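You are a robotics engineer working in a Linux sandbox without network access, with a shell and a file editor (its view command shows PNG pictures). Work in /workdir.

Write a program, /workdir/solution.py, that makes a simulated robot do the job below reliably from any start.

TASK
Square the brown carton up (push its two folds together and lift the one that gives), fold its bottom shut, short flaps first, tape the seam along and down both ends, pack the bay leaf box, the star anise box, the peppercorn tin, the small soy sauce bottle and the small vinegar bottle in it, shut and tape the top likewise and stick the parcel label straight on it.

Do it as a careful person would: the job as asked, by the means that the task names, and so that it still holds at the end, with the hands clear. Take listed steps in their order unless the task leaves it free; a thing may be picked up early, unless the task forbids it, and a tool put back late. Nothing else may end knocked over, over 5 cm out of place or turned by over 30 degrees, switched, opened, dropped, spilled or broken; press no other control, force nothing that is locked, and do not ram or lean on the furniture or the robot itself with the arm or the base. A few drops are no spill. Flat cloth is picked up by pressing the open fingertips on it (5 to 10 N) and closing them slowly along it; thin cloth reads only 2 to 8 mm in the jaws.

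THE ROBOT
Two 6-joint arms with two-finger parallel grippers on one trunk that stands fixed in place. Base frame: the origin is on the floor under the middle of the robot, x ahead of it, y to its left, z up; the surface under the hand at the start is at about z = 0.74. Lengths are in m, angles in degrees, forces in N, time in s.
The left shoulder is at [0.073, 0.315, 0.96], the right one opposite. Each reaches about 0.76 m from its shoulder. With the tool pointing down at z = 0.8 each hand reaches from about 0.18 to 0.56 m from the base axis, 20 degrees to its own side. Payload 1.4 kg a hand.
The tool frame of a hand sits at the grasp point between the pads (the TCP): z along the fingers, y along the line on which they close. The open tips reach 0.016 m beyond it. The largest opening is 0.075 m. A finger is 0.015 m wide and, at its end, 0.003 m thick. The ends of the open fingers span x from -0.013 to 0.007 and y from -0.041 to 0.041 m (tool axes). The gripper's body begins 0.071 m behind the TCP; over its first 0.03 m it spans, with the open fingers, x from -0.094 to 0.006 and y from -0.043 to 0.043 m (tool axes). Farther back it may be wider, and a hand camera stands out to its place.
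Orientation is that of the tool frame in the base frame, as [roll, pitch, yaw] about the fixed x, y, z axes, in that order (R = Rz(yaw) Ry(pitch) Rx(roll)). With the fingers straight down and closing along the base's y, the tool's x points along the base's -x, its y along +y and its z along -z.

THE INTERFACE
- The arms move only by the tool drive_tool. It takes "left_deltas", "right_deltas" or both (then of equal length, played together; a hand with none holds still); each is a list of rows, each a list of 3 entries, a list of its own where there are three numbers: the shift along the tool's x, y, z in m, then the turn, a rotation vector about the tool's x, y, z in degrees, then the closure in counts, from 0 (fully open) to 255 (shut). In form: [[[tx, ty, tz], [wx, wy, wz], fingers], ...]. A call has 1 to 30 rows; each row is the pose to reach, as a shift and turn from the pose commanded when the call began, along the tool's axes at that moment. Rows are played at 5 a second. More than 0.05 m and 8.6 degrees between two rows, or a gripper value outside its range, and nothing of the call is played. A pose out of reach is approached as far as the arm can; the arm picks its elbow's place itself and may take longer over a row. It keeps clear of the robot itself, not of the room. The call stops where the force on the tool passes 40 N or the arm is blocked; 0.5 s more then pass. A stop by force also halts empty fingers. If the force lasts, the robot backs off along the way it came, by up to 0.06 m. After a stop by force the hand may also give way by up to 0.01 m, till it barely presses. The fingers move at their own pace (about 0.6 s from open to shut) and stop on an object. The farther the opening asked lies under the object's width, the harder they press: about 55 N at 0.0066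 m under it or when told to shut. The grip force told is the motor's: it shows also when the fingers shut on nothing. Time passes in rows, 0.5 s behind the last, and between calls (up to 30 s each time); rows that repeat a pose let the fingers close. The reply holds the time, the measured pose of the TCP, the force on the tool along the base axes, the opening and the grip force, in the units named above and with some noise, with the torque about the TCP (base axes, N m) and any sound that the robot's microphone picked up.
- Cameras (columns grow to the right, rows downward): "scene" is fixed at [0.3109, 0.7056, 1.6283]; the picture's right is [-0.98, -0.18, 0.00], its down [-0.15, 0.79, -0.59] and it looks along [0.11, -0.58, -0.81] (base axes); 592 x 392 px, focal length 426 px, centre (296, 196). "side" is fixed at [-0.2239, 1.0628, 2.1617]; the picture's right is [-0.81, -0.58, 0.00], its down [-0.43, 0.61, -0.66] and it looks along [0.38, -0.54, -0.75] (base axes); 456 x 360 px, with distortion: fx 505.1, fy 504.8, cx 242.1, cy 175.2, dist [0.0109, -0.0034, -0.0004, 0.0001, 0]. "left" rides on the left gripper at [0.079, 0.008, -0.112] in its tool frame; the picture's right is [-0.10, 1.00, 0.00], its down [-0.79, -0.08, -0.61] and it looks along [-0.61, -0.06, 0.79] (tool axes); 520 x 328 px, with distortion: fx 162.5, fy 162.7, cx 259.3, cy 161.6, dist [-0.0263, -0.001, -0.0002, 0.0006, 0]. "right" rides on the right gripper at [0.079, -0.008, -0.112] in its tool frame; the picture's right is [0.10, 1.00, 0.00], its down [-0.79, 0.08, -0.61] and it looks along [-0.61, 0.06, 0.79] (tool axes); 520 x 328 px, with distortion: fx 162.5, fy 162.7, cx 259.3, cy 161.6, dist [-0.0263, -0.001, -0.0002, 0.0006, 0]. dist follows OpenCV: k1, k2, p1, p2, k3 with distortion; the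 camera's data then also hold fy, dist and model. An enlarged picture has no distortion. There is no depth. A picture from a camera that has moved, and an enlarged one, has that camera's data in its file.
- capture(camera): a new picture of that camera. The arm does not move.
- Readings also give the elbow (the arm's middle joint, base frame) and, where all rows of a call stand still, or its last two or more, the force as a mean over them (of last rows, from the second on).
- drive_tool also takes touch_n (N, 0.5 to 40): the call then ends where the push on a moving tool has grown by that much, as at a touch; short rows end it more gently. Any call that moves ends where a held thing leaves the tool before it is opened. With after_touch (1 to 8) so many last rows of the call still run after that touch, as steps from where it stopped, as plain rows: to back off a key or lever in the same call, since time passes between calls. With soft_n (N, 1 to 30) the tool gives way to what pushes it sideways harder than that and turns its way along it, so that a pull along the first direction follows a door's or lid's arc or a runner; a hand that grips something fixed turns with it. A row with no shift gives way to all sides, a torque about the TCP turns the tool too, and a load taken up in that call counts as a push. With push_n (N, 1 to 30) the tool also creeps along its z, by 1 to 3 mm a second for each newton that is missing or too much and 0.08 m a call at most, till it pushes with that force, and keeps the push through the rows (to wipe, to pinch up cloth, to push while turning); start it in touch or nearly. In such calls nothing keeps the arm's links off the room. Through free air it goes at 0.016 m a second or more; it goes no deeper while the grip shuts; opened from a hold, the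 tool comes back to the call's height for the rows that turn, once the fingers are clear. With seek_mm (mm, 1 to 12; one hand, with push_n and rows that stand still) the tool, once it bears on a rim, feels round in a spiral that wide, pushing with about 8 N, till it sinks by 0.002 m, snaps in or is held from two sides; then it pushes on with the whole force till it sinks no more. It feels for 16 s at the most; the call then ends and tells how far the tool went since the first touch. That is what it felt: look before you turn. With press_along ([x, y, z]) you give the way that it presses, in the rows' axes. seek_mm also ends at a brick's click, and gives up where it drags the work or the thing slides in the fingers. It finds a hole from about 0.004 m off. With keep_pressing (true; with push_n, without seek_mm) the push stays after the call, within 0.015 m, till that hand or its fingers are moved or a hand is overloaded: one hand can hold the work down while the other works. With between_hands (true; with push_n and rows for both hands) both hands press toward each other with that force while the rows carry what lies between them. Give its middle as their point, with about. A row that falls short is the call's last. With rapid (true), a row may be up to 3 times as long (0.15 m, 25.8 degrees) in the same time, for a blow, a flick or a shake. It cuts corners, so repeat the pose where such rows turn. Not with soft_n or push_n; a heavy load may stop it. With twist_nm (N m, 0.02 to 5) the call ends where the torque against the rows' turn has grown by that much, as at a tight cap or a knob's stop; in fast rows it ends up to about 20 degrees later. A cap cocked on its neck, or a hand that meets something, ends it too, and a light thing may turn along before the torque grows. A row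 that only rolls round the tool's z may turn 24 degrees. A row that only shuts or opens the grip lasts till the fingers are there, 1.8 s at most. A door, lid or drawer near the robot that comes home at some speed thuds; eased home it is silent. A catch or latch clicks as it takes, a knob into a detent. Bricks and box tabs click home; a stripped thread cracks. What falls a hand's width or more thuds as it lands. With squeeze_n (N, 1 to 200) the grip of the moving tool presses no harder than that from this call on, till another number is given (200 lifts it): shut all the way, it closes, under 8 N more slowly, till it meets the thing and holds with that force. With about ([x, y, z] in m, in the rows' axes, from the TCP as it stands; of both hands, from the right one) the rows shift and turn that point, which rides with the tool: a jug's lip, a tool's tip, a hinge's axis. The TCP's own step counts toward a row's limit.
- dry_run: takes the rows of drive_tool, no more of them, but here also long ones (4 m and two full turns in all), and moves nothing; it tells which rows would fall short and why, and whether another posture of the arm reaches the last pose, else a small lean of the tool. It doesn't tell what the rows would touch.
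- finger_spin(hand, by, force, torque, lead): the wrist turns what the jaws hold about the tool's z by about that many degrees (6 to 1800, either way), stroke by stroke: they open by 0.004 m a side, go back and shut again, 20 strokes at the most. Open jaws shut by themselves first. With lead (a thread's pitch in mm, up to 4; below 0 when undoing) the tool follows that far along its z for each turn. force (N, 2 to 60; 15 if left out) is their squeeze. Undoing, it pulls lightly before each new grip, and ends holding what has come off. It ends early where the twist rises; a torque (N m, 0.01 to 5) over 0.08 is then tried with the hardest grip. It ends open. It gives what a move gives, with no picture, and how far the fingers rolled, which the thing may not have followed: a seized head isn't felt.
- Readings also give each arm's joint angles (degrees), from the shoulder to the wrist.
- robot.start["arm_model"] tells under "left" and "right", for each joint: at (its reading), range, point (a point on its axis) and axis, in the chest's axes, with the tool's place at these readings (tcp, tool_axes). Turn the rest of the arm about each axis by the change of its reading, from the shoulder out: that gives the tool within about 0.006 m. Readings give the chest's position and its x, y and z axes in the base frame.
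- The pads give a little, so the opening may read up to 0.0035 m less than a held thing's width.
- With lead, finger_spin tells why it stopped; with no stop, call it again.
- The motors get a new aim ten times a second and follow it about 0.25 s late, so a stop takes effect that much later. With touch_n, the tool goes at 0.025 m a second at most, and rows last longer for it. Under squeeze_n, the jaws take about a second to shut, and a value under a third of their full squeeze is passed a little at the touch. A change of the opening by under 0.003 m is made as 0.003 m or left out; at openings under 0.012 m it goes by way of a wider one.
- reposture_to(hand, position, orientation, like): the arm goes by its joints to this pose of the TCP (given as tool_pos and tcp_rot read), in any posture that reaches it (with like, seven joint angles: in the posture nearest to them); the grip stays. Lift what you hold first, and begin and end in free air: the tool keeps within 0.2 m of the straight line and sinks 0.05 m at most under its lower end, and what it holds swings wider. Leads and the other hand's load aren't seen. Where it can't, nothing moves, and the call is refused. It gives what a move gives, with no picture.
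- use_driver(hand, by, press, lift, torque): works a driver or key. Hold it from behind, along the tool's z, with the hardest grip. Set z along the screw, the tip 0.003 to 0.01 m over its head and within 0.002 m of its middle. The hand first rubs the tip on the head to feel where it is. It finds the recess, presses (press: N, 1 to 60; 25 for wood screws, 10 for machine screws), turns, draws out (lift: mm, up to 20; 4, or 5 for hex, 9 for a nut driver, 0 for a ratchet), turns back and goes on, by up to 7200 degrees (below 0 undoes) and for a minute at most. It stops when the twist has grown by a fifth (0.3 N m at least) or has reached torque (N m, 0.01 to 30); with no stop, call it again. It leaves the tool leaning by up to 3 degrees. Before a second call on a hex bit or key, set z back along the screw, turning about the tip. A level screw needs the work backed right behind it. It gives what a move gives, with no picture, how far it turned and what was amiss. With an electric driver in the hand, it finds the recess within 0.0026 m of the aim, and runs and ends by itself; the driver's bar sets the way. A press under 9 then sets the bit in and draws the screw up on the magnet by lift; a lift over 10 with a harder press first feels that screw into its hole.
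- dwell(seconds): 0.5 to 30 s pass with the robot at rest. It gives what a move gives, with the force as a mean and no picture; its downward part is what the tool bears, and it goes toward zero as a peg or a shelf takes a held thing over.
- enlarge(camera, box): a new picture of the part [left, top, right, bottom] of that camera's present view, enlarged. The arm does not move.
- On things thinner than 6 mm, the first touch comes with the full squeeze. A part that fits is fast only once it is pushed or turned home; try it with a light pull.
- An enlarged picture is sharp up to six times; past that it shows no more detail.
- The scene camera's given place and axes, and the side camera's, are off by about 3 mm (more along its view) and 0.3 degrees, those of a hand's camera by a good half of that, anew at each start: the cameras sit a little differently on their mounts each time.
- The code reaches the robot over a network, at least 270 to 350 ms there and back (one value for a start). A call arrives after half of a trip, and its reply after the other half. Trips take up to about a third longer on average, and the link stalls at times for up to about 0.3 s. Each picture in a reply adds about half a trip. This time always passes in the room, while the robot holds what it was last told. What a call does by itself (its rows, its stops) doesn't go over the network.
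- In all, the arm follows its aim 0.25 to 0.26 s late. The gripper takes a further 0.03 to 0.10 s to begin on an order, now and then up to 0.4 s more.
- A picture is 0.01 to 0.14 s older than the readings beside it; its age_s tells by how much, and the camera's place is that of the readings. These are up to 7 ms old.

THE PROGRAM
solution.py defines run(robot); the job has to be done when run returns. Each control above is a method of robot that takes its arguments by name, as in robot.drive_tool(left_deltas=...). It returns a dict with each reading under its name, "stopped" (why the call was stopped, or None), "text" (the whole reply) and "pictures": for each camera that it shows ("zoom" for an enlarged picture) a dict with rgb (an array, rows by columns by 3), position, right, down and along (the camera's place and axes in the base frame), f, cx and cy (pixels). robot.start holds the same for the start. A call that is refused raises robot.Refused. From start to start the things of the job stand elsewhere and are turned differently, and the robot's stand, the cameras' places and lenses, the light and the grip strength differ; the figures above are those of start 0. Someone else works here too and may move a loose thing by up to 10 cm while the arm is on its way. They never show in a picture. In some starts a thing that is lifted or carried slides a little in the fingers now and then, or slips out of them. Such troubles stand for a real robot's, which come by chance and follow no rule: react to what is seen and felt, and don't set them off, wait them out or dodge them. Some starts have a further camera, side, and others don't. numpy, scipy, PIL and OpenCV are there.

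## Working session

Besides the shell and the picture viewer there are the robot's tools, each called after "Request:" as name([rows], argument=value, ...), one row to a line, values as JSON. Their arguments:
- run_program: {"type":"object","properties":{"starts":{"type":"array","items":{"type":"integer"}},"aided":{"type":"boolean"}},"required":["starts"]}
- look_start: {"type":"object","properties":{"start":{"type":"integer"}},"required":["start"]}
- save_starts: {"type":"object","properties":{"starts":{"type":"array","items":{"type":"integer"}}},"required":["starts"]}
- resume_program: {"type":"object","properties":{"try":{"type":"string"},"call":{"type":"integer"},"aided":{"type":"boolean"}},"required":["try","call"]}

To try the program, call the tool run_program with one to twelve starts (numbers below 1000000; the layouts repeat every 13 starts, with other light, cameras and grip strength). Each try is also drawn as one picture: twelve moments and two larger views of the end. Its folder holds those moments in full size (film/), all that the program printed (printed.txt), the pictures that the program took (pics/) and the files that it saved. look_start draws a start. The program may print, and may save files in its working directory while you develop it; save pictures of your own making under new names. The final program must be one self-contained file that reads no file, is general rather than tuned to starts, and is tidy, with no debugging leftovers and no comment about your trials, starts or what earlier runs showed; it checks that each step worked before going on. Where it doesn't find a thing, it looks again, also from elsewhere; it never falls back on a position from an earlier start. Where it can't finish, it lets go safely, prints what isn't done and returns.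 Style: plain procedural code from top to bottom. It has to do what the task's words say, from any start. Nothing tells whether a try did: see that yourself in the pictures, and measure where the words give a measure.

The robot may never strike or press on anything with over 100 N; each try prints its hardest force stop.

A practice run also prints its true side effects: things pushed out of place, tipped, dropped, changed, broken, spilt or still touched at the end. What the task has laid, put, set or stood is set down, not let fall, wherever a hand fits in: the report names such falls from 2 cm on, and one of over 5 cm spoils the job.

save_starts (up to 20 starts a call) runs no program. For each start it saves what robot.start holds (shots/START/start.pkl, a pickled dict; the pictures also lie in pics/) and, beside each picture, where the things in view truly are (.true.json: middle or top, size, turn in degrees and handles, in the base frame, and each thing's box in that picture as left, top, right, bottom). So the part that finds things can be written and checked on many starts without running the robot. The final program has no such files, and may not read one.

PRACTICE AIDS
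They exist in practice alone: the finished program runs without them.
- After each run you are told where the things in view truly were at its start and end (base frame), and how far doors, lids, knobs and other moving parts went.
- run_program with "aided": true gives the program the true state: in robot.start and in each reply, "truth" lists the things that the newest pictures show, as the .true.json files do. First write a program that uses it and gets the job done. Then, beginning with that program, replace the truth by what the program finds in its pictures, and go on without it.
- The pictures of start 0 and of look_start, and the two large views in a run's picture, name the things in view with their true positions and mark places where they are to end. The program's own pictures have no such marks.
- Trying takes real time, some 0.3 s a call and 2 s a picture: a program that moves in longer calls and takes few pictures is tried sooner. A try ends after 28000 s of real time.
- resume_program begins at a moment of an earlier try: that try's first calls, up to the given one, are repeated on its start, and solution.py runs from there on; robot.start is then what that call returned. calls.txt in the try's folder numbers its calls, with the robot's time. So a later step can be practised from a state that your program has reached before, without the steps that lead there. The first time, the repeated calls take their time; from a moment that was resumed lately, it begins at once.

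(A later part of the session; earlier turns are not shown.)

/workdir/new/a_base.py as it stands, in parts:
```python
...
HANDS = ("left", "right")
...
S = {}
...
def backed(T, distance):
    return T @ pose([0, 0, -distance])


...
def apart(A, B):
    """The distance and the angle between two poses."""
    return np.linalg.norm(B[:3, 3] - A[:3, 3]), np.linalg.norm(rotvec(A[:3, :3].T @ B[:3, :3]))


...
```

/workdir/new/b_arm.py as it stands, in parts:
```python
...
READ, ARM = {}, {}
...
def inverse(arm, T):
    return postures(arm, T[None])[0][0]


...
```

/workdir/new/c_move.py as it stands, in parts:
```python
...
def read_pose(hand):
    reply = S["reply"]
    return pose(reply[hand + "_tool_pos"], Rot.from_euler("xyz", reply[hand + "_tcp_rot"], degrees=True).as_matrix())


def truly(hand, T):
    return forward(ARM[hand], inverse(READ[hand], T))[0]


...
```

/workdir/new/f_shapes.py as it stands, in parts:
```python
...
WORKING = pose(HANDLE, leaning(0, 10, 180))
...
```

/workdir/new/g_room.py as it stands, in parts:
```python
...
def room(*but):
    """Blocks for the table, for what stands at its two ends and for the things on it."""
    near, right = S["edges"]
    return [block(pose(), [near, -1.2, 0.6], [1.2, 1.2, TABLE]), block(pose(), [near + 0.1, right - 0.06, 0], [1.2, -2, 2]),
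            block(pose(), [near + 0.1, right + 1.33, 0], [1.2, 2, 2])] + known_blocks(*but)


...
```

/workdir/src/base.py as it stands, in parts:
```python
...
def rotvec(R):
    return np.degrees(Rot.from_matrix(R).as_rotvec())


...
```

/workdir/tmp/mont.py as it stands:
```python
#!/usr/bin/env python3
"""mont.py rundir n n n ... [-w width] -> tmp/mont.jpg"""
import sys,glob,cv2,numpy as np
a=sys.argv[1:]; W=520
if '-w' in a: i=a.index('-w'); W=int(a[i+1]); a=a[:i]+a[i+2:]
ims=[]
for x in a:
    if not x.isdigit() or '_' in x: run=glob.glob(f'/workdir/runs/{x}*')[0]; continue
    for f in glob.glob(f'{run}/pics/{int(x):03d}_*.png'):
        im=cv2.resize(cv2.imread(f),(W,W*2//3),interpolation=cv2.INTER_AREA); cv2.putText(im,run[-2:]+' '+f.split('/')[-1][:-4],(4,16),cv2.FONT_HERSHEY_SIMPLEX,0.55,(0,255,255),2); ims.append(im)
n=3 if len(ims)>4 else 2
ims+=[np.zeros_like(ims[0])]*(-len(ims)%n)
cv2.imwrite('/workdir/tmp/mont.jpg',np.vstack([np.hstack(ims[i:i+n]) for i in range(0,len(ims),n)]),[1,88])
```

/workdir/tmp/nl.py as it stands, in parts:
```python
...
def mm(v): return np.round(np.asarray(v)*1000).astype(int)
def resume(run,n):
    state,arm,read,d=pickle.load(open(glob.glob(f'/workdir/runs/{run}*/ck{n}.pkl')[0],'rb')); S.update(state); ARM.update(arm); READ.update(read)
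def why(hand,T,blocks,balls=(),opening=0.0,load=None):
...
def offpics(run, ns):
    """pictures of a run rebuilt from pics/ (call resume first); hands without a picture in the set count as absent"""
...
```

View /workdir/tmp/mont.jpg

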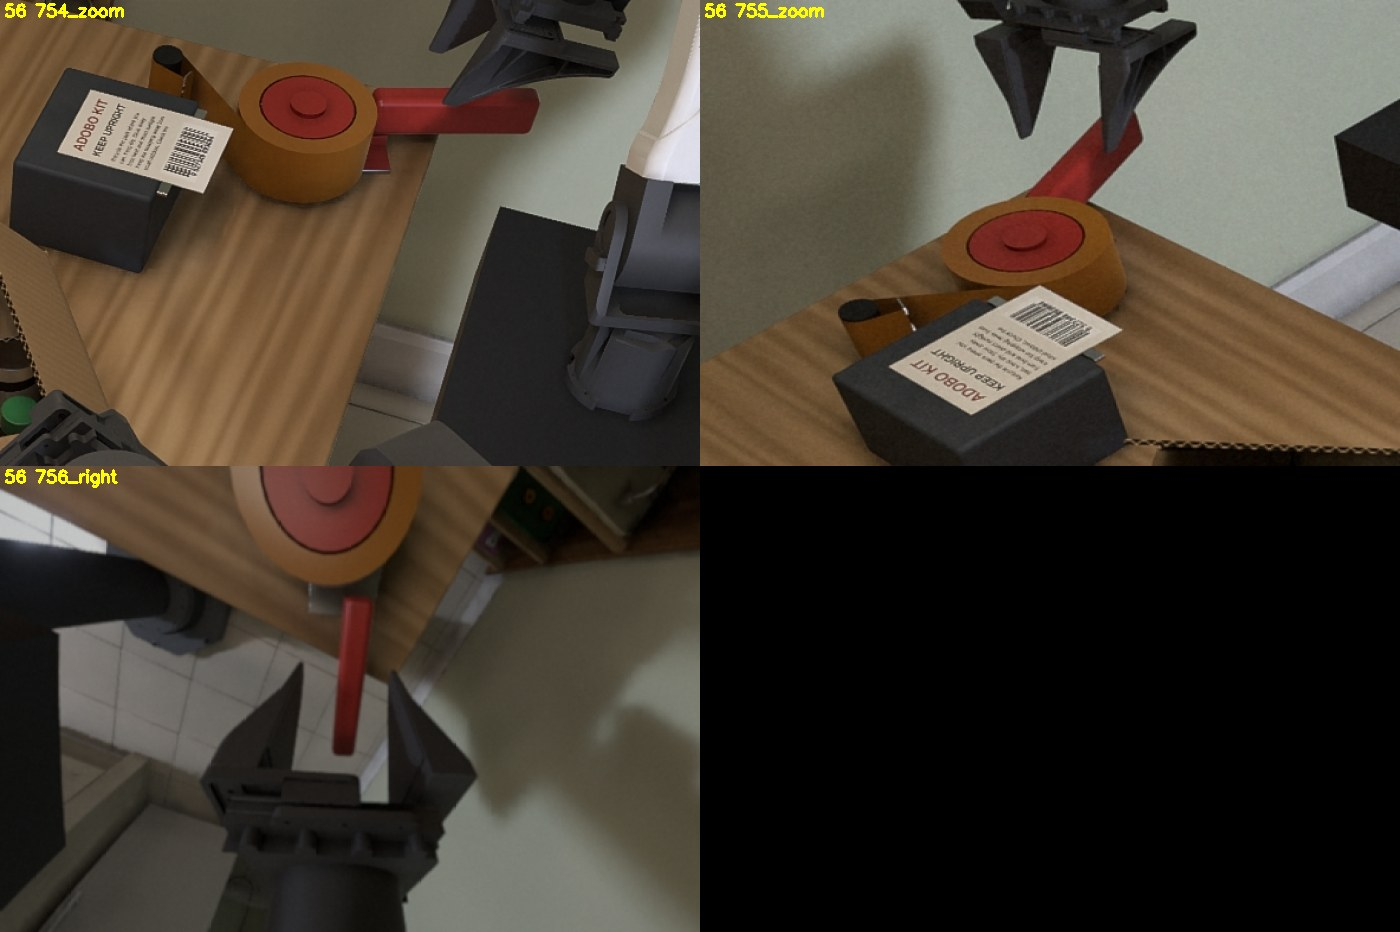

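```bash
cd /workdir/tmp; cat > t17.py <<'E'
exec(open('nl.py').read())
for ck,n in ((4,247),(8,756)):
    resume('103_start56',ck)
    p=offpics('103_start56',[n])[0]; T=truly('right',p['read']); G=S['things']['gun']; W=backed(G@WORKING,0.085)
    print(n, mm(T[:3,3]-W[:3,3]), rotvec(W[:3,:3].T@T[:3,:3]).round(1), inverse(READ['right'],p['read']).round(), S['held'], S['adrift'], S['trim'])
    print(why('right',G@WORKING,room('gun'),(),0.06))
    for h in HANDS:
        R=read_pose(h); print('  ',h, mm(R[:3,3]-S['sent'][h][:3,3]), rotvec(S['sent'][h][:3,:3].T@R[:3,:3]).round(1))
for ck in range(9):
    resume('103_start56',ck); h='right'; R=read_pose(h); print(ck,h, mm(R[:3,3]-S['sent'][h][:3,3]), rotvec(S['sent'][h][:3,:3].T@R[:3,:3]).round(1), S['reply']['right_contact_force'])
E
python3 t17.py
```

```text
247 [ 62 308 152] [ -17.2   -8.4 -159.9] [-10. -25. 119.  61.  86.  -9.] {'left': None, 'right': None} {} {'left': array([0., 0., 0.]), 'right': array([0., 0., 0.])}
q=[-76.  39. 107.  33.  80.  84.] room=34 block0:9@[-9 32 14] block1:105@[ -5  43 -62] block24:112@link13
   left [ 1  0 -5] [-0.3  0.1 -0.2]
   right [ 2 -2  1] [ 0.4 -0.1 -0.4]
756 [  1   3 -25] [-1.1  4.  -0.1] [-78.  32. 104.  43.  76.  80.] {'left': None, 'right': None} {} {'left': array([0., 0., 0.]), 'right': array([0., 0., 0.])}
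q=[-74.  39. 106.  33.  80.  84.] room=34 block0:9@[-9 32 14] block1:97@[ -5  43 -62] block19:111@link13
   left [-1  0 -5] [-0.4  0.2 -0.2]
   right [ -6  -1 -19] [-0.6 -4.1  0.6]
0 right [ 1  0 -1] [-0.2  0.2 -0.4] [0.8, 0.2, -0.8]
1 right [-1  3 -6] [-0.9 -0.1  0.1] [-0.1, 0.0, -1.8]
2 right [ 0  1 -5] [0.8 0.2 0.8] [0.3, 1.1, -1.5]
3 right [ 0  0 -1] [-0.4  0.1  0.1] [0.2, 0.5, -1.0]
4 right [ 2 -2  1] [ 0.4 -0.1 -0.4] [0.2, 0.9, -0.2]
5 right [-3 -3 -1] [-0.1  0.7  0.5] [-2.5, 1.3, -0.5]
6 right [ -4  -1 -17] [ 0.6 -3.  -0.5] [1.0, 0.2, -1.6]
7 right [ -7  -2 -19] [-0.5 -4.   0.7] [-0.1, 0.8, 0.5]
8 right [ -6  -1 -19] [-0.6 -4.1  0.6] [0.2, 0.7, -0.4]
```

```bash
cd /workdir; awk '/CHECK 5/{f=1} /CHECK 6/{exit} f' runs/103_start56/log.txt | cut -c1-250; cat new/l_turn.py; cd tmp; cat > t18.py <<'E'
exec(open('nl.py').read())
for d in sorted(glob.glob('/workdir/runs/10[23]_*')):
    out=[]
    for ck in range(14):
        try: resume(d.split('/')[-1],ck)
        except Exception: break
        s=''
        for h in HANDS:
            R=read_pose(h); a,b=apart(R,S['sent'][h]); s+=f"{a*1000:.0f}/{b:.0f}," if (a>0.011 or b>2) else '.,'
        out.append(s[:-1])
    print(d[-11:],' '.join(out))
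E
python3 t18.py
```

```text
CHECK 5 tape its bottom t=766.8 cpu=79 06:13 295MB
end place 0.58
nip room [np.float64(0.82), np.float64(0.88)]
carton [448 -152] moved [-1 0] 0 0.28/0.44/443 miss [0 3] 1
carton [414 -151] moved [-1 9] 2 0.25/0.55/264 0.06/0.14/393 miss [1 4] 1
end grip right 0.63 [77 60 106] [0. 0.643 -0.766] [420 -160] 0
carton [415 -152] moved [1 -1] 0 0.24/0.54/395 miss [2 3] 1
pinch ('right', 0.0024, array([0, -1, -1]))
REACH ["right hand out of reach, approached as far as the arm can: row 1 (row 1: the arm can't take that pose from this posture; short by 0.0 m and 4.0 degrees)"] [(array([8., 40., 85., 46., 50., 101.]), array([8., 37., 82., 48., 50., 102.]))]
carton [433 -155] moved [13 5] 7 0.23/0.62/511 0.06/0.18/434 miss [-1 1] 0
stood c=[434 -156 748] y=173 t=90 rw=90 B:r90,b90 T:l0,r1,f0,b-0
place [0.34 0.103] 20 score 0.74
carton [434 -155] moved [1 0] 0 0.24/0.63/470 miss [0 1] 0
pinch ('left', 0.0028, array([1, 0, 1])) ('right', 0.0028, array([-2, -1, -1]))
placed [340 103 792] 20 c=[341 100 748] y=201 t=90 lw=90 B:l90,r90 T:l1,r-2,f0,b-0
# ---------------------------------------------------------------- turning the carton over

PIVOT, HEEL = np.array([0.0, 0.078, HALF[2] - 0.018]), np.array([0.0, 0.003 - HALF[1], -ON_FLAPS])
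REACH = np.linalg.norm(PIVOT - HEEL)
ON_END = pose([0, 0, END - ON_FLAPS], rot(X, 90))
END_GRIPS = np.array([flap_grip(*option) for option in long_flap_grips(("far", "near"), range(-40, 41, 10), 0.02)])


def nips(hand):
    """Tool poses, in a level frame on the axis that the carton swings about, with a corner of the lower pad on a long wall and the other finger above it."""
    s, poses, corners = SIDE[hand], [], []
    for skew, tilt, roll in itertools.product((-45, -30, -15, 15, 30, 45), (50, 60, 70), (-105, -90, -75, 75, 90, 105)):
        R = leaning(90 + 90 * s + skew, tilt, roll)
        if WIDE * abs(R[2, 1]) > 0.056 and abs(R[0, 0]) > 0.24:
            corners.append(TIP + [-0.01 * s * np.sign(R[0, 0]), -WIDE / 2 * np.sign(R[2, 1]), 0])
            poses.append(tip_at(s * ON_SIDE * X, R, corners[-1]))
    return np.array(poses), np.array(corners)


def swing(B, then):
    """The way of that level frame, for a carton that stands at B and is to lie on its end where it would stand at then."""
    first, heel = B @ pose(PIVOT), apply(then @ ON_END, HEEL) * (X + Y) + TABLE * UP
    arc = [pose(heel + REACH * (cos(a) * UP - sin(a) * then[:3, 1]), then[:3, :3]) for a in np.linspace(0, math.degrees(math.acos((PIVOT[1] + END - 0.004) / REACH)), 7)]
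    top = moved(first, (TABLE + REACH + 0.012 - first[2, 3]) * UP)
    return [first] + line(first, top, 0.02) + line(top, moved(arc[0], 0.012 * UP), 0.03, 8.0) + arc[1:]


def upturned(B):
    return B @ pose(NONE, rot(X, 180))


def tumble(B, W, n):
    """Poses of the carton, just clear of the table, from lying on an end to standing at W."""
    corners = np.array(list(itertools.product([0], [-END, END], [-ON_BOTTOM, ON_FLAPS])))
    path = []
    for s in np.linspace(0, 1, n):
        R = rot(UP, s * wrap(yaw_of(W) - yaw_of(B))) @ B[:3, :3] @ rot(X, 90 * s)
        path.append(pose([*(B[:2, 3] + s * (W[:2, 3] - B[:2, 3])), TABLE + 0.015 - (corners @ R[2]).min()], R))
    return path


def end_grip(B, W, there):
    """The room, the hand, the number of its grip and the landing for standing the carton up from its end."""
    flaws = 2 * np.abs(END_GRIPS[:, 1, 3]) - 0.2 * np.abs(END_GRIPS[:, 2, 2])
    return best_tipping(B, room_for(B, END_GRIPS, room("carton")), W, there, flaws, lambda T, k: np.array(tumble(B, T, 13)) @ END_GRIPS[k])


def nip_options(B):
    """For each hand the nips that it has room for on the carton standing at B: their poses, their corners and that room."""
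    blocks, options = room("carton"), {}
    for hand in HANDS:
        poses, corners = nips(hand)
        score = np.min([ease(hand, B @ pose(PIVOT + shift) @ poses, blocks, (), WIDE) for shift in (0.035 * SIDE[hand] * X, NONE, 0.1 * UP)], 0)
        options[hand] = [v[score > min(0.5, score.max() - 0.1)] for v in (poses, corners, score)]
    return options


def nip_scores(options, way):
    blocks = room("carton")
    return {hand: np.min([first] + [ease(hand, T @ poses, blocks, (), WIDE) for T in way[::-3][:4] + [way[-1] @ pose(0.035 * SIDE[hand] * X)]], 0)
            for hand, (poses, _, first) in options.items()}


def carry(goal, way_of):
    """Nips the standing carton high up between two pads, takes it along way_of(where it stands, the place that goal chooses) and returns that place."""
    for _ in range(4):
        B = S["things"]["carton"]
        options = nip_options(B)
        then = goal(B, options)
        grips = {hand: [v[score.argmax()] for v in options[hand][:2]] for hand, score in nip_scores(options, way_of(B, then)).items()}
        log("  nip room", [score.max().round(2) for score in nip_scores(options, way_of(B, then)).values()])  #dbg
        for hand, (T, _) in grips.items():
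            travel(hand, B @ pose(PIVOT + 0.035 * SIDE[hand] * X + 0.01 * UP) @ T, room(), WIDE)
        if find_carton():
            break
    way = way_of(S["things"]["carton"], then)

    def nip(F, force, off=0.0):
        out = {hand: SIDE[hand] * F[:3, 0] for hand in HANDS}
        misses = servo({hand: effort(moved(F @ T, off * out[hand]), -force * out[hand], np.cross(F[:3, :3] @ T[:3, :3] @ corner, -force * out[hand]), out[hand] * (force > 0), corner)
                        for hand, (T, corner) in grips.items()}, 0.012)
        if max(np.abs(m).max() for m in misses.values()) > 0.012: log("  nip", mm(F[:3, 3]), force, *[mm(m @ F[:3, :3]) for m in misses.values()])  #dbg

    for force, off in ((0, 0.02), (0, 0.01), (0, 0.006), (3, 0), (8, 0)):
        nip(way[0], force, off)
    for F in way[1:]:
        nip(F, 8)
    for force, off in ((3, 0), (0, 0.01), (0, 0.035)):
        nip(way[-1], force, off)
    return then


def end_place(B, options, W, there):
    """Where the carton that stands at B is best laid on its end."""
    def further(then):
        score, _, _, landing = end_grip(upturned(then @ ON_END), W, there)
        fuss = np.add(apart(B, then), apart(then, landing)) @ [0.25, 0.0008]
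        return min(*[score.max() for score in nip_scores(options, swing(B, then)).values()], score, 0.75) - fuss

    needs, places = [(hand, inv(B) @ swing(B, B)[-1] @ options[hand][0], WIDE, None) for hand in HANDS], []
    for hand, score in zip(HANDS, there.max(0)):
        ends = backed(upturned(ON_END) @ END_GRIPS[score > min(0.7, score.max() - 0.05)][::3], 0.06)
        places.append(best_place([(hand, ends, 0.045, None)] + needs, ON_FLAPS, np.arange(30, 131, 10), further, 0.025))
    log("  end place", round(max(place[1] for place in places), 2))  #dbg
    return max(places, key=lambda place: place[1])[0]


def lay_on_end(W, there):
    """Lifts the carton so that it swings between the two pads, and lowers it onto its right end."""
    then = carry(lambda B, options: end_place(B, options, W, there), swing)
    S["things"]["carton"] = then
    expect(upturned(then @ ON_END), OPEN, SHUT)
    find_carton()
    if stands():
        raise Trouble("the carton has not swung onto its end")


def stand_from_end(W, there):
    """Pinches a long flap of the carton that lies on its end, and stands it on its bottom."""
    score, hand, k, landing = end_grip(S["things"]["carton"], W, there)
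    log("  end grip", hand, round(score, 2), mm(END_GRIPS[k, :3, 3]), END_GRIPS[k, :3, 2], mm(landing[:2, 3]), round(yaw_of(landing)))  #dbg
    rest(OTHER[hand])
    pinch({hand: END_GRIPS[k]}, 55)
    way = tumble(S["things"]["carton"], landing, 25)
    expect(landing, OPEN, SHUT)
    play({hand: [T @ END_GRIPS[k] for T in way]})
    go(hand, moved(landing @ END_GRIPS[k], -0.003 * UP), step=0.004)
    let_flaps_go([hand], 0.03)
    find_carton()
    log("  stood", truth_line("stood"))  #dbg
    if not stands():
        raise Trouble("the carton has fallen back")


def turn_over():
    W, there = landings(ON_BOTTOM, END_GRIPS)
    if S["upper"] == SHUT:
        lay_on_end(W, there)
    if not stands():
        stand_from_end(W, there)
    slide_to(packing_place())
    let_flaps_go(HANDS, 0.03)


102_start41 .,. .,. .,. .,. .,.
102_start42 .,. .,. .,. .,. .,.
102_start43 .,. .,. .,. .,. .,. .,. .,5/3
102_start44 .,. .,.
102_start45 .,. .,. .,. .,. .,.
102_start46 .,. .,. .,. .,. .,. .,. .,. .,. .,. .,. .,. .,. .,. .,.
102_start47 .,. .,11/1 .,. .,11/1 .,.
102_start48 .,. .,. .,. .,. .,. .,11/2 .,. .,. .,. .,. .,. .,. .,. .,.
103_start52 .,. .,.
103_start54 .,. .,. .,12/2 .,. .,. .,. .,. .,. .,.
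103_start55 .,. .,. .,. .,. .,. .,. .,.
103_start56 .,. .,. .,. .,. .,. .,. .,17/3 .,20/4 .,19/4
103_start57 .,. .,. .,. .,. .,. .,. .,. .,. .,. .,83/6 .,. .,. .,. .,.
103_start58 .,. .,. .,. .,. .,. .,. .,. .,. .,. .,. .,. .,.
103_start60 .,. .,. .,. .,. .,. .,. .,. .,. .,. .,. .,. .,. .,. .,.
103_start62 .,. .,. .,. .,. .,. .,. .,. .,. .,. .,. .,. .,. .,. .,.
103_start63 .,. .,. .,. .,. .,. .,. .,. .,. .,. .,. .,. .,. .,. .,.
103_start64 .,. .,. .,. .,. .,. .,. .,. .,. .,. .,. .,. .,. .,. .,.
```

```bash
cd /workdir; grep -c reposture runs/103*/calls.txt | tr '\n' ' '; grep -h REACH runs/10[23]*/log.txt | cut -c1-420; grep -h "said" runs/10[23]*/log.txt | grep -v "heard: [a-z]*$" | cut -c1-260 | head -30
```

```text
runs/103_start52/calls.txt:0 runs/103_start54/calls.txt:1 runs/103_start55/calls.txt:1 runs/103_start56/calls.txt:0 runs/103_start57/calls.txt:2 runs/103_start58/calls.txt:0 runs/103_start60/calls.txt:0 runs/103_start62/calls.txt:1 runs/103_start63/calls.txt:0 runs/103_start64/calls.txt:0 REACH ["right hand out of reach, approached as far as the arm can: row 1 (row 1: the arm can't take that pose from this posture; short by 0.0 m and 3.0 degrees)"] [(array([11., 48., 70., 63., 50., 84.]), array([10., 45., 68., 65., 48., 84.]))]
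REACH ['left hand out of reach, approached as far as the arm can: row 9 (row 9: the arm would meet the other arm; short by 0.005 m and 1.0 degrees)'] [(array([30., 61., 59., 26., 63., -5.]), array([30., 59., 59., 25., 62., -5.]))]
REACH ['left hand out of reach, approached as far as the arm can: row 1 (row 1: the arm would meet the other arm; short by 0.008 m and 1.0 degrees)'] [(array([31., 67., 56., 34., 66., -6.]), array([30., 59., 59., 25., 62., -5.]))]
REACH ["right hand out of reach, approached as far as the arm can: row 1 (row 1: the arm can't take that pose from this posture; short by 0.0 m and 4.0 degrees)"] [(array([8., 40., 85., 46., 50., 101.]), array([8., 37., 82., 48., 50., 102.]))]
REACH ['right hand out of reach, approached as far as the arm can: row 1 (row 1: the arm would meet the other arm; short by 0.003 m and 0.0 degrees)'] [(array([70., 4., 134., -46., 130., -43.]), array([69., 3., 136., -45., 129., -45.]))]
REACH ['right hand out of reach, approached as far as the arm can: row 1 (row 1: the arm would meet the other arm; short by 0.01 m and 0.0 degrees)'] [(array([71., 5., 133., -45., 131., -43.]), array([69., 3., 136., -45., 129., -45.]))]
REACH ['right hand out of reach, approached as far as the arm can: row 1 (row 1: the arm would meet the other arm; short by 0.008 m and 0.0 degrees)'] [(array([73., 6., 131., -45., 133., -42.]), array([69., 3., 136., -45., 129., -45.]))]
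REACH ['right hand out of reach, approached as far as the arm can: row 1 (row 1: the arm would meet the other arm; short by 0.01 m and 1.0 degrees)'] [(array([76., 8., 127., -45., 137., -45.]), array([69., 3., 136., -45., 129., -45.]))]
REACH ['right hand out of reach, approached as far as the arm can: row 1 (row 1: the arm would meet the other arm; short by 0.01 m and 0.0 degrees)'] [(array([82., 12., 121., -42., 142., -44.]), array([69., 3., 136., -45., 129., -45.]))]
REACH ['right hand out of reach, approached as far as the arm can: row 1 (row 1: the arm would meet the other arm; short by 0.011 m and 1.0 degrees)'] [(array([72., 3., 134., -48., 132., -46.]), array([70., 3., 137., -46., 130., -45.]))]
REACH ['right hand out of reach, approached as far as the arm can: row 1 (row 1: the arm would meet the other arm; short by 0.012 m and 0.0 degrees)'] [(array([77., 8., 129., -46., 137., -45.]), array([70., 3., 137., -46., 130., -45.]))]
REACH ["right hand out of reach, approached as far as the arm can: row 18 (row 18: the arm can't take that pose from this posture; short by 0.008 m and 3.0 degrees)"] [(array([-10., 46., 53., 62., 35., -96.]), array([-13., 65., 19., 76., 37., -98.]))]
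REACH ['right hand out of reach, approached as far as the arm can: row 3 (row 3: the arm would meet the other arm; short by 0.005 m and 1.0 degrees)'] [(array([69., 2., 134., -44., 126., -48.]), array([69., 3., 136., -42., 126., -45.]))]
REACH ['right hand out of reach, approached as far as the arm can: row 1 (row 1: the arm would meet the other arm; short by 0.007 m and 0.0 degrees)'] [(array([73., 5., 131., -43., 130., -47.]), array([69., 3., 136., -42., 126., -45.]))]
said 107.4 stopped in row 4 (right hand): the held thing left the tool; the commanded pose is now the measured one
said 1207.4 stopped in row 7 (left hand): the held thing left the tool; the commanded pose is now the measured one
said 1254.3 stopped in row 6 (left hand): the held thing left the tool; the commanded pose is now the measured one
```

```bash
cd /workdir; cat new/j_flaps.py; awk '/CHECK 8/{f=1} f' runs/103_start54/log.txt | cut -c1-260 | head -50
```

```text
# ---------------------------------------------------------------- folding the flaps

SHORT_GRIPS = {hand: flap_grip(hand, 0, 0, -30 * SIDE[hand], SIDE[hand], 0.015) for hand in HANDS}
SLIDING_NEEDS = [(hand, T, 0.045, None) for hand in HANDS for T in (SHORT_GRIPS[hand], backed(SHORT_GRIPS[hand], 0.06))]
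PAD_GAP = 0.04


def pad_pose(hand, angle, off=0.001):
    """The tool, in the carton's frame, with the pad of its outer finger on the short flap of its side."""
    s = SIDE[hand]
    lean = np.interp(angle, [95, 145], [22, 8]) if hand == "left" else 34
    R = aim([0.13, -s * sin(lean), -cos(lean)], Y)
    place = apply(flap_frame(hand, angle), [-0.028 * s, CARD + off, np.interp(angle, [90, 140], [0.053, 0.043])])
    return tip_at(place, R, TIP + s * PAD_GAP / 2 * Y)


def corner_grip(name, angle, slant):
    """The left hand, in the carton's frame, pinching a long flap at its left corner."""
    s = 1 if name == "near" else -1
    return flap_grip(name, angle, 0.092 * s, slant * s, -s, 0.02)


def between_arms(B):
    """The room between the arms when they pinch the short flaps of the carton at B."""
    return min(ease("left", backed(B @ SHORT_GRIPS["left"], back)[None], (), outline("right", backed(B @ SHORT_GRIPS["right"], back)), 0.045)[0] for back in (0, 0.06))


def good_places(needs, height, yaws, step, avoid=(), leftmost=0.21):
    """Places for the standing carton that leave room for tool poses in its frame, each as (hand, pose or a choice of poses, opening, load).

    Returns them with the least and the mean of that room."""
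    near, blocks = S["edges"][0] - 0.04 * (height == ON_BOTTOM), room("carton")
    B = flat_poses(lattice((0.34, -0.16), (0.55, leftmost), step, yaws), TABLE + height)
    rim = np.vstack([np.linspace([s * 0.08, -0.115, 0], [s * 0.08, 0.115, 0], 7) for s in (-1, 0, 1)]) + (0.012 - height) * UP
    rim = B[:, None, :3, 3] + rim @ B[:, :3, :3].transpose(0, 2, 1)
    score = np.minimum((rim[..., 0].min(1) - near) / 0.025, np.minimum(gaps(rim, blocks[1:] + list(avoid)).min(1) / 0.04, 1))
    total = score.copy()
    for hand, T, opening, load in needs:
        B, score, total = (v[score >= min(0.15, score.max())] for v in (B, score, total))
        own = np.max([ease(hand, B @ one, blocks, (), opening, load) for one in T.reshape(-1, 4, 4)], 0)
        score, total = np.minimum(score, own), total + own
    return B, score, total / (1 + len(needs))


def best_place(needs, height, yaws, further=None, step=0.0125, **limits):
    """The best of the good places and the room it leaves; the best few are also judged by the function further."""
    B, score, mean = good_places(needs, height, yaws, step, **limits)
    if further:
        numbers = np.column_stack([B[:, :2, 3], [6 * yaw_of(T) for T in B], np.arange(len(B))])
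        few = [int(pick[3]) for pick in peaks(numbers, score + mean / 2, min(36, len(B)), 0.02)]
        B, score, mean = B[few], np.minimum(score[few], [further(T) for T in B[few]]), mean[few]
    k = (score + mean / 2).argmax()
    log("  place", B[k, :2, 3], round(yaw_of(B[k])), "score", score[k].round(2)) if sys._getframe(1).f_code.co_name != "end_place" else None  #dbg
    return B[k], score[k]


def folding_needs(slant):
    needs = [(hand, T, PAD_GAP, None) for hand in HANDS for T in (SHORT_GRIPS[hand], backed(SHORT_GRIPS[hand], 0.055), pad_pose(hand, 0), pad_pose(hand, 98))]
    needs += [("left", corner_grip(name, angle, slant), 0.004, None) for name in ("far", "near") for angle in (78, 0, 45)]
    return needs + [("left", pad_pose("left", 150), PAD_GAP, None), ("left", backed(corner_grip("near", 0, slant), 0.05), 0.04, None)]


def folding_place(height):
    places = {slant: best_place(folding_needs(slant), height, np.arange(-10, 46, 5)) for slant in (80, 70)}
    S["slant"] = max(places, key=lambda slant: places[slant][1] + slant / 100)
    return places[S["slant"]][0]


def pinch(grips, squeeze):
    """Grips flaps of the standing carton, given for each hand as the tool's pose in the carton's frame."""
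    for _ in range(5):
        for hand, grip in grips.items():
            T = backed(S["things"]["carton"] @ grip, 0.06)
            if len(grips) > 1 and hand == "left" and ease(hand, T[None], (), other_arm(hand), 0.045, spare=0.05)[0] < ease(hand, T[None], ())[0]:
                rest("right")
            travel(hand, T, room(), 0.045)
        if not find_carton(grips):
            continue
        goals = {hand: S["things"]["carton"] @ grip for hand, grip in grips.items()}
        together({hand: [backed(T, 0.045), backed(T, 0.004)] for hand, T in goals.items()}, 0.012)
        for hand, T in goals.items():
            settle(hand, T, 4)
        S["opening"].update(dict.fromkeys(grips, 0.0))
        play({hand: [told(hand)] * 2 for hand in grips}, squeeze_n=squeeze)
        log("  pinch", *[(hand, width(hand), mm(tip_of(hand) - apply(T, TIP))) for hand, T in goals.items()], truth_line())  #dbg
        if all(0.0015 < width(hand) < 0.006 for hand in grips):
            return
        let_flaps_go(grips, 0.045)
    raise Trouble("a flap of the carton could not be gripped")


def let_flaps_go(hands, opening, back=0.06):
    S["opening"].update(dict.fromkeys(hands, opening))
    play({hand: [told(hand)] * 2 for hand in hands})
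    together({hand: [backed(told(hand), back)] for hand in hands}, 0.015)


def slide_to(W):
    """Pinches both short flaps, which squares the open carton, and slides it to W."""
    pinch(SHORT_GRIPS, 30)
    for T in line(S["things"]["carton"], W, 0.02, 5.0) + [W]:
        servo({hand: effort(T @ SHORT_GRIPS[hand], -1.5 * UP, free=UP) for hand in HANDS})
    S["things"]["carton"] = W
    log("  placed", mm(W[:3, 3]), round(yaw_of(W)), truth_line("placed"))  #dbg


def push_short_flap(hand, angles, held):
    """Folds the short flap that a hand pinches with the pad of its outer finger, while the other hand holds the carton at the pose held."""
    B = S["things"]["carton"]
    jaws(hand, PAD_GAP)
    go(hand, B @ pad_pose(hand, 0, 0.019), step=0.012)
    S["trim"][hand] = NONE
    for angle in angles:
        force = -np.interp(angle, [0, 12, 40, 75, 100, 140], [0, 1.5, 6.5, 6.5, 5, 5.5]) * (B @ flap_frame(hand, angle))[:3, 1]
        misses = servo({hand: effort(B @ pad_pose(hand, angle), force), OTHER[hand]: effort(held, -2 * UP - force * (X + Y), free=UP)})
        if angle in (48, angles[-1]): log("  push", hand, angle, *[mm(m) for m in misses.values()], truth_line())  #dbg
    S["upper"][hand] = 90


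def pinch_long_flap(name):
    """Pinches a long flap at its left corner; returns the tool's pose in that flap's frame."""
    grip = corner_grip(name, S["upper"][name], S["slant"])
    pinch({"left": grip}, 55)
    B, F = S["things"]["carton"], flap_frame(name, S["upper"][name])
    miss = (B @ F)[:3, :3].T @ (here("left")[:3, 3] - (B @ grip)[:3, 3])
    S["things"]["carton"] = moved(B, miss[1] * (B @ F)[:3, 1] * (X + Y))
    return moved(inv(F) @ grip, miss * (X + UP))


def drag(name, grip, W):
    """Slides the carton to W by the long flap that the left hand pinches, and lets that go."""
    play({"left": [T @ flap_frame(name, S["upper"][name]) @ grip for T in line(S["things"]["carton"], W, 0.008, 2.5)]})
    S["things"]["carton"] = W
    let_flaps_go(["left"], 0.025, 0.038)
    go("left", moved(told("left"), 0.045 * UP), step=0.015)


def roll_long_flap(name, grip, angles, most=0):
    """Turns the long flap that the left hand pinches through angles, pressing the carton down; most is how far it has been bent before."""
    path = []
    for angle in angles:
        most, F = max(most, angle), S["things"]["carton"] @ flap_frame(name, angle)
        moment = max(0, min(0.4, 0.015 * most) - 0.0125 * (most - angle))
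        path.append(pushing("left", F @ grip, -18 * moment * UP, F[:3, 0] * moment * (1 - 18 * grip[2, 3] * sin(angle))))
    play({"left": path})
    log("  roll", name, angle, mm(here("left")[:3, 3] - (F @ grip)[:3, 3]), rotvec((F @ grip)[:3, :3].T @ here("left")[:3, :3]).round(), truth_line())  #dbg
    S["upper"][name] = angle


def crease_long_flap(name, grip, start):
    roll_long_flap(name, grip, np.arange(start, 81, 2.5))
    wait(10)
    roll_long_flap(name, grip, np.arange(76, 45, -3), 80)


def fold_left_flap(W):
    """Squares the carton at W and bends its left short flap so far that it stays flat; the right hand keeps hold of the other."""
    slide_to(W)
    push_short_flap("left", (0, 12, 24, 36, 48, 62, 76, 90, 105, 120, 134, 146, 150), W @ SHORT_GRIPS["right"])
    wait(12)
    together({"left": [W @ pad_pose("left", angle) for angle in (120, 95, 70)] + [backed(W @ pad_pose("left", 70), 0.06)],
              "right": [W @ SHORT_GRIPS["right"]]}, 0.015)


def fold_right_flap():
    """Holds the right short flap down until the far flap is over it, and creases that one."""
    grip = pinch_long_flap("far")
    push_short_flap("right", (0, 12, 24, 36, 48, 62, 76, 90, 100), S["things"]["carton"] @ flap_frame("far", 0) @ grip)
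    roll_long_flap("far", grip, np.arange(2.5, 46, 2.5))
    go("right", backed(told("right"), 0.09), step=0.015)
    rest("right")
    crease_long_flap("far", grip, 47.5)
    let_flaps_go(["left"], 0.025)


def fold_flaps(height):
    """Folds the standing carton's upper short flaps in and creases the long ones, which stay half shut, and takes it to where it is taped."""
    W = folding_place(height)
    S["taping place"] = taping_place(height)
    if not S["upper"]["left"]:
        fold_left_flap(W)
    elif not S["upper"]["right"]:
        pinch({"right": SHORT_GRIPS["right"]}, 30)
    if not S["upper"]["right"]:
        fold_right_flap()
    grip = pinch_long_flap("near")
    crease_long_flap("near", grip, S["upper"]["near"] + 2.5)
    drag("near", grip, S["taping place"])
    log("  folded", truth_line("folded"))  #dbg


CHECK 8 fold its top flaps t=1371.9 cpu=116 06:26 316MB
seen gun [0.371 -0.565 0.769] 30 0.6 miss [-4 -4] 1 [0.59 0.39 0.25 0.21]
gun grip [0 -1 -1] [-0.6 0.3 -0.1] 0.0218
carton [535 -156] moved [7 4] 0 0.19/0.34/249 miss [1 -3] 0
roof [-1 1 2] c=[533 -152 748] y=225 t=90 rw=89 B:f90,b90 T:r92,f90,b90
roll [-146 -5] 86 0 at [-1 -145 -3] trim [1 0 -2]
roll [-134 -5] 86 0 at [-2 -131 -18] trim [2 -2 7]
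gun at start [-2 -131 -18] true [-6 -133 -27] box [2 4]
roll [-126 -5] 86 2 at [-2 -120 -7] trim [4 0 8]
roll [-126 -5] 86 5 at [-2 -115 -7] trim [5 0 9] heard: rip
roll [-126 -5] 86 5 at [-2 -115 -8] trim [6 0 11]
roll [-115 4] 86 5.0 at [3 -115 6] trim [4 0 9] heard: rip
roll [-115 13] 86 5.0 at [0 -105 10] trim [4 0 11] heard: snap, rip
roll [-115 23] 86 5.0 at [-1 -104 17] trim [5 0 15]
roll [-115 32] 86 4.4 at [0 -105 30] trim [5 0 17] heard: rip
roll [-115 41] 86 3.8 at [-1 -106 41] trim [6 0 17]
roll [-115 50] 86 3.1 at [-1 -106 51] trim [6 0 17]
roll [-115 80] 86 0 at [4 -112 86] trim [4 -3 13]
roll [-103 78] 86 0 at [1 -104 85] trim [3 -2 9]
roll [-91 74] 86 0 at [-1 -90 74] trim [4 -3 9]
roll [-91 64] 86 2.5 at [4 -103 65] trim [1 5 0]
roll [-91 64] 86 5 at [-14 -108 38] trim [11 16 0]
gun at corner [-14 -108 38] true [-16 -127 29] box [0 14]
roll [-76 64] 82 5 at [-14 -106 35] trim [16 33 0]
roll [-61 64] 80 5 at [-10 -67 35] trim [18 32 0]
roll [-46 64] 77 5 at [-11 -57 37] trim [17 32 0]
roll [-30 64] 75 5 at [-11 -35 37] trim [19 30 0]
roll [-15 64] 75 5 at [-10 -23 36] trim [20 29 0]
roll [0 64] 75 5 at [-12 -10 35] trim [21 29 0]
gun at half [-12 -10 35] true [-6 -125 28] box [6 104]
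roll [18 64] 66 5 at [-21 61 17] trim [36 -2 0] heard: snap
roll [35 64] 58 5 at [-12 48 18] trim [41 -8 0]
roll [53 64] 49 5 at [0 45 28] trim [41 -3 0]
roll [70 64] 40 5 at [7 67 32] trim [36 -1 0]
REACH ['left hand out of reach, approached as far as the arm can: row 9 (row 9: the arm would meet the other arm; short by 0.005 m and 1.0 degrees)'] [(array([30., 61., 59., 26., 63., -5.]), array([30., 59., 59., 25., 62., -5.]))]
REACH ['left hand out of reach, approached as far as the arm can: row 1 (row 1: the arm would meet the other arm; short by 0.008 m and 1.0 degrees)'] [(array([31., 67., 56., 34., 66., -6.]), array([30., 59., 59., 25., 62., -5.]))]
roll [85 32] 40 3.5 at [17 71 27] trim [24 9 0]
roll [93 32] 40 3.5 at [13 93 26] trim [15 10 0]
roll [101 32] 40 3.5 at [7 103 26] trim [10 8 0]
roll [109 32] 40 3.5 at [2 110 26] trim [9 8 0]
roll [118 35] 40 0 at [4 116 37] trim [6 9 -1]
roll [146 32] 40 0 at [4 142 46] trim [3 11 -11]
roll [146 8] 40 0 at [16 142 33] trim [-8 14 -28]
roll [134 8] 40 0 at [14 137 26] trim [-17 11 -35]
FAILED the tape gun does not get over the carton's edge ['Traceback (most recent call last):', ' step()', ' File "solution.py", line 1955, in tape_seam', ' ~~~~~~~~~^^', ' raise Trouble("the tape gun does not get over the carton\'s edge")']
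last: ['left_joint angles: [30.3, 59.3, 0.0, 58.8, 25.8, 62.0, -5.1]', 'right_joint angles: [64.7, 16.4, 0.0, 145.6, -73.4, 118.7, -50.8]', "right joints allow a turn about the tool's z of: [150.0, -60.0]"]
carton [393 -39] moved [-141 117] 2 0.05/0.16/257 0.07/0.54/323 miss [62 -66] -0 UNCLEAR OTHER WAY
carton [393 -39] moved [-141 117] 2 0.05/0.17/491 0.07/0.55/605 miss [62 -67] -0 UNCLEAR OTHER WAY
carton [395 -39] moved [-140 117] 1 0.04/0.21/719 0.07/0.46/639 miss [63 -66] 1 UNCLEAR OTHER WAY
FAILED the carton is not to be seen as it should stand ['Traceback (most recent call last):', ' find_carton()', ' File "solution.py", line 1285, in find_carton']
```

```bash
cd /workdir; for s in 58 57 60 62 63 64; do echo == $s; awk '/CHECK 10/{f=1} f' runs/103_start$s/log.txt | grep -i "label\|dab\|FAILED\|said" | cut -c1-160 | head -14; done; ls runs/103_start58/pics | grep png | tail -42 | tr '\n' ' '; tail -75 runs/103_start58/calls.txt | awk '{printf "%s:%s:%s ", $1,$2,substr($4,1,3)}'
```

```text
== 58
label grip [30 1 32 180] 0.72
seen label [0.415 -0.511 0.815] -83 0.86 miss [-3 -1] -0 [0.76 0.76 0.75 0.68]
label on [-3 -48] -27.2 0.17 miss [-67 -505] -24
label on [-5 -2] 7.7 0.91 miss [-5 0] 1
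label on [1 0] -0.3 0.95 miss [-3 0] 0
CHECK 11 lay the label on it t=1731.5 cpu=148 06:36 446MB
dab left 10 0.91
label on [51 32] 16.5 0.23 miss [189 282] -79
FAILED the label does not lie straight on the carton ['Traceback (most recent call last):', ' step()', ' File "solution.py", line 2425, in press_label']
dab left 10 0.94
label on [30 -42] -68.0 0.05 miss [105 321] -167
FAILED the label does not lie straight on the carton ['Traceback (most recent call last):', ' step()', ' File "solution.py", line 2425, in press_label']
== 57
label grip [-60 -1 24 180] 0.69
seen label [0.428 -0.513 0.815] -90 0.61 miss [-16 -3] -0 [0.61 0.6 0.6 0.59]
label on [-15 -11] 28.0 0.31 miss [-39 -331] 27
label on [6 11] -27.2 0.49 miss [-4 -4] -27
label on [6 -12] 26.4 0.92 miss [-15 -2] 0
label on [2 11] -35.7 0.46 miss [-6 -12] -42
label on [0 -8] 38.7 0.93 miss [-15 -2] 1
CHECK 11 lay the label on it t=1748.5 cpu=122 06:39 281MB
dab right 9 1.0
label on [0 4] 2.0 0.89 miss [-12 -3] 2
CHECK 12 press the label on t=1829.3 cpu=124 06:40 281MB
== 60
label grip [75 1 40 180] 0.66
seen label [0.385 -0.308 0.815] -100 0.89 miss [-4 0] 1 [0.71 0.66 0.61 0.53]
label on [-8 17] 17.8 0.35 miss [-36 -371] 17
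label on [7 21] -0.6 0.66 miss [14 -15] -1
label on [-4 -19] 0.2 0.94 miss [-4 -2] 1
label on [-7 -7] 3.2 0.94 miss [-4 -1] 0
label on [-1 1] -0.3 0.93 miss [-3 -1] -0
CHECK 11 lay the label on it t=1716.4 cpu=118 06:35 281MB
dab left 10 1.0
label on [-3 0] 0.9 0.86 miss [1 -3] 0
CHECK 12 press the label on t=1808.0 cpu=121 06:37 281MB
== 62
label grip [0 1 32 180] 0.66
seen label [0.441 -0.467 0.815] -83 0.76 miss [-4 -5] 3 [0.73 0.73 0.73 0.68]
label on [-46 -60] 15.3 0.23 miss [-95 -302] 20
label on [-9 7] -3.0 0.85 miss [0 3] -0
label on [-1 -1] -0.3 0.85 miss [-1 4] -0
CHECK 11 lay the label on it t=1628.2 cpu=121 06:33 281MB
dab right 11 1.0
label on [-8 -2] -2.5 0.91 miss [-2 4] 0
CHECK 12 press the label on t=1719.3 cpu=123 06:35 281MB
== 63
label grip [15 1 32 180] 0.7
seen label [0.483 -0.365 0.815] -74 0.74 miss [-1 3] 2 [0.73 0.73 0.73 0.58]
label on [30 -54] 10.1 0.06 miss [-45 -374] 30
label on [-6 16] 3.4 0.64 miss [8 3] 3
label on [1 -2] 2.6 0.64 miss [8 3] 7
CHECK 11 lay the label on it t=1603.4 cpu=127 06:33 281MB
dab right 11 0.33
label on [-3 -5] -3.0 0.93 miss [0 6] 0
CHECK 12 press the label on t=1693.0 cpu=129 06:35 281MB
== 64
label grip [-30 -1 24 180] 0.7
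seen label [0.494 -0.456 0.815] -90 0.86 miss [0 4] 0 [0.69 0.69 0.68 0.59]
label on [-8 -42] 0.0 0.14 miss [-33 -335] 14
label on [2 13] -8.6 0.76 miss [9 5] -7
label on [11 -3] -7.3 0.72 miss [6 2] -13
label on [-5 -1] 11.1 0.84 miss [8 8] 2
label on [-6 6] 7.6 0.77 miss [13 0] 4
CHECK 11 lay the label on it t=1714.4 cpu=136 06:37 304MB
dab right 11 0.95
label on [-1 9] -2.0 0.84 miss [7 6] 1
CHECK 12 press the label on t=1798.8 cpu=139 06:38 304MB
844_zoom.png 845_left.png 846_right.png 866_zoom.png 867_zoom.png 868_left.png 869_right.png 893_zoom.png 894_zoom.png 895_left.png 896_right.png 897_zoom.png 898_zoom.png 899_left.png 900_right.png 904_zoom.png 905_zoom.png 906_left.png 907_right.png 929_zoom.png 930_zoom.png 931_left.png 932_right.png 933_zoom.png 937_zoom.png 938_zoom.png 939_right.png 946_zoom.png 947_zoom.png 948_right.png 949_zoom.png 950_zoom.png 951_left.png 952_right.png 960_zoom.png 961_zoom.png 962_left.png 963_right.png 968_zoom.png 969_zoom.png 970_left.png 971_right.png 966:1814.8:enl 967:1815.3:cap 968:1815.8:cap 969:1817.8:enl 970:1818.3:enl 971:1818.7:cap 972:1819.2:cap 973:1820.1:enl 974:1820.6:enl 975:1821.1:enl 976:1823.1:dwe 977:1824.1:dri 978:1825.5:dri 979:1826.5:dri 980:1828.0:dri 981:1828.3:enl 982:1828.8:enl 983:1829.3:cap 984:1829.7:cap 985:1836.0:dri 986:1837.2:dri 987:1839.3:dri 988:1840.3:dri 989:1842.3:dri 990:1843.4:dri 991:1845.4:dri 992:1846.5:dri 993:1848.5:dri 994:1850.1:dri 995:1852.2:dri 996:1853.2:dri 997:1855.0:dri 998:1856.1:dri 999:1857.9:dri 1000:1859.4:dri 1001:1861.5:dri 1002:1862.5:dri 1003:1864.5:dri 1004:1865.6:dri 1005:1867.7:dri 1006:1868.8:dri 1007:1870.9:dri 1008:1872.5:dri 1009:1874.6:dri 1010:1875.6:dri 1011:1877.4:dri 1012:1878.4:dri 1013:1880.3:dri 1014:1881.9:dri 1015:1884.0:dri 1016:1885.0:dri 1017:1887.1:dri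 1018:1888.1:dri 1019:1890.2:dri 1020:1891.2:dri 1021:1893.2:dri 1022:1894.8:dri 1023:1896.7:dri 1024:1897.7:dri 1025:1899.5:dri 1026:1900.6:dri 1027:1902.4:dri 1028:1903.7:dri 1029:1908.7:dri 1030:1909.0:enl 1031:1909.5:enl 1032:1910.0:cap 1033:1910.5:cap 1034:1912.4:enl 1035:1912.9:enl 1036:1913.3:cap 1037:1913.8:cap 1038:1914.6:enl 1039:1915.1:enl 1040:1915.6:enl 
```

```bash
cd /workdir; ls runs/103_start58/pics | grep png | sort -n | tail -34 | tr '\n' ' '; echo; ls runs/103_start57/pics | grep png | sort -n | tail -48 | tr '\n' ' '; tmp/mont.py 103_start58 960 962 963 968 970 971 1017 1019 1020
```

```text
960_zoom.png 961_zoom.png 962_left.png 963_right.png 968_zoom.png 969_zoom.png 970_left.png 971_right.png 1022_zoom.png 1023_zoom.png 1024_left.png 1025_right.png 1026_zoom.png 1027_zoom.png 1028_left.png 1029_right.png 1030_zoom.png 1031_zoom.png 1032_zoom.png 1038_zoom.png 1039_zoom.png 1040_left.png 1041_right.png 1088_zoom.png 1089_zoom.png 1090_left.png 1091_right.png 1092_zoom.png 1093_zoom.png 1094_left.png 1095_right.png 1096_zoom.png 1097_zoom.png 1098_zoom.png 
810_left.png 811_right.png 832_zoom.png 833_left.png 834_right.png 858_zoom.png 859_left.png 860_right.png 861_zoom.png 862_left.png 863_right.png 868_zoom.png 869_left.png 870_right.png 892_zoom.png 893_left.png 894_right.png 895_zoom.png 898_zoom.png 899_right.png 906_zoom.png 907_right.png 908_zoom.png 909_left.png 911_right.png 919_zoom.png 920_left.png 921_right.png 926_zoom.png 927_left.png 928_right.png 933_zoom.png 934_left.png 935_right.png 940_zoom.png 941_left.png 942_right.png 996_zoom.png 997_left.png 998_right.png 999_zoom.png 1000_left.png 1001_right.png 1002_zoom.png 1005_zoom.png 1006_right.png 1018_zoom.png 1019_right.png 
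```

View /workdir/tmp/mont.jpg

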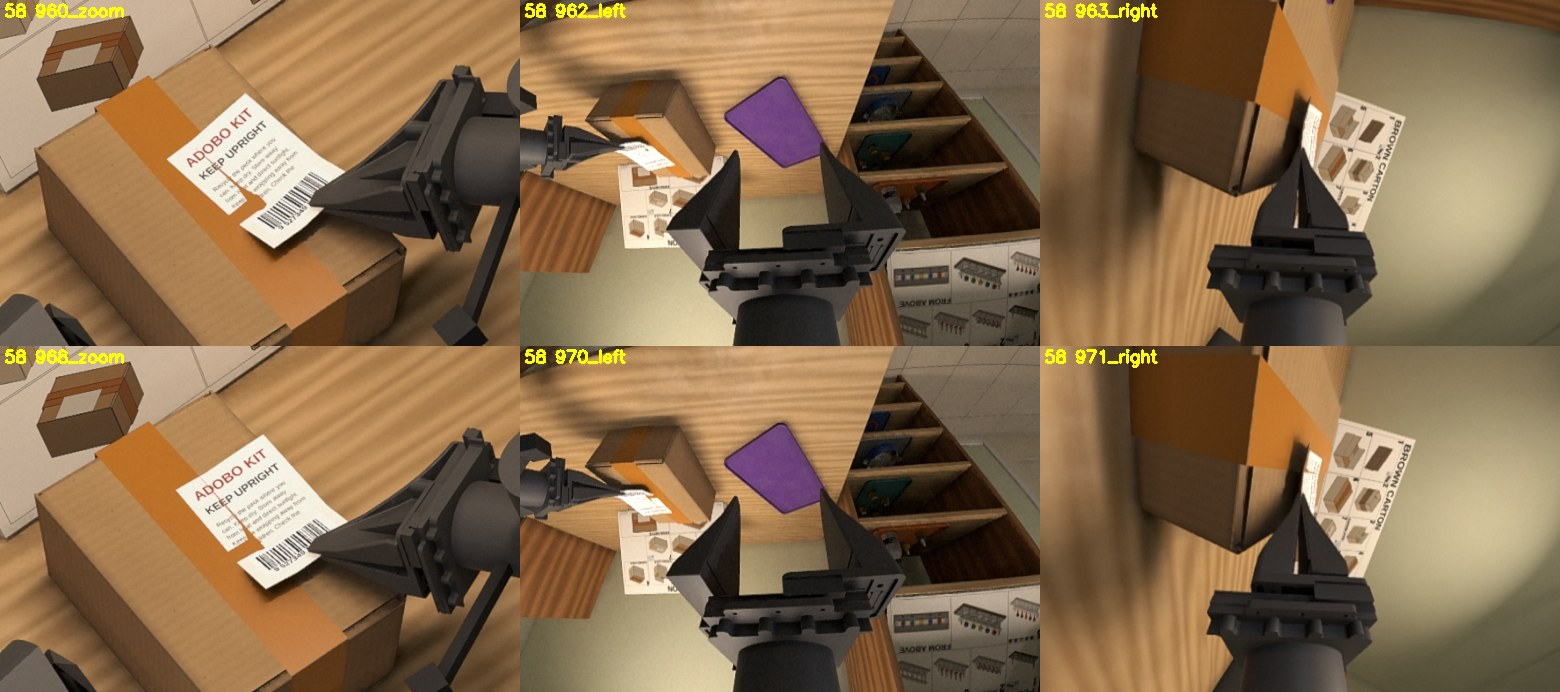

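```bash
cd /workdir; tmp/mont.py 103_start58 1022 1024 1025 103_start57 919 926 933 940 996 906; awk '$1>=905 && $1<=925' runs/103_start58/calls.txt | awk '{printf "%s:%s:%s ", $1,$2,substr($4,1,3)}'
```

```text
905:1717.5:enl 906:1718.0:cap 907:1718.5:cap 908:1720.3:dri 909:1721.3:dri 910:1722.3:dri 911:1723.4:dri 912:1723.7:enl 913:1724.1:enl 914:1724.6:cap 915:1725.1:cap 916:1727.0:dri 917:1730.2:dri 918:1731.5:dwe 919:1736.4:dri 920:1741.4:dri 921:1742.7:dri 922:1744.7:dri 923:1745.7:dri 924:1747.7:dri 925:1748.7:dri 
```

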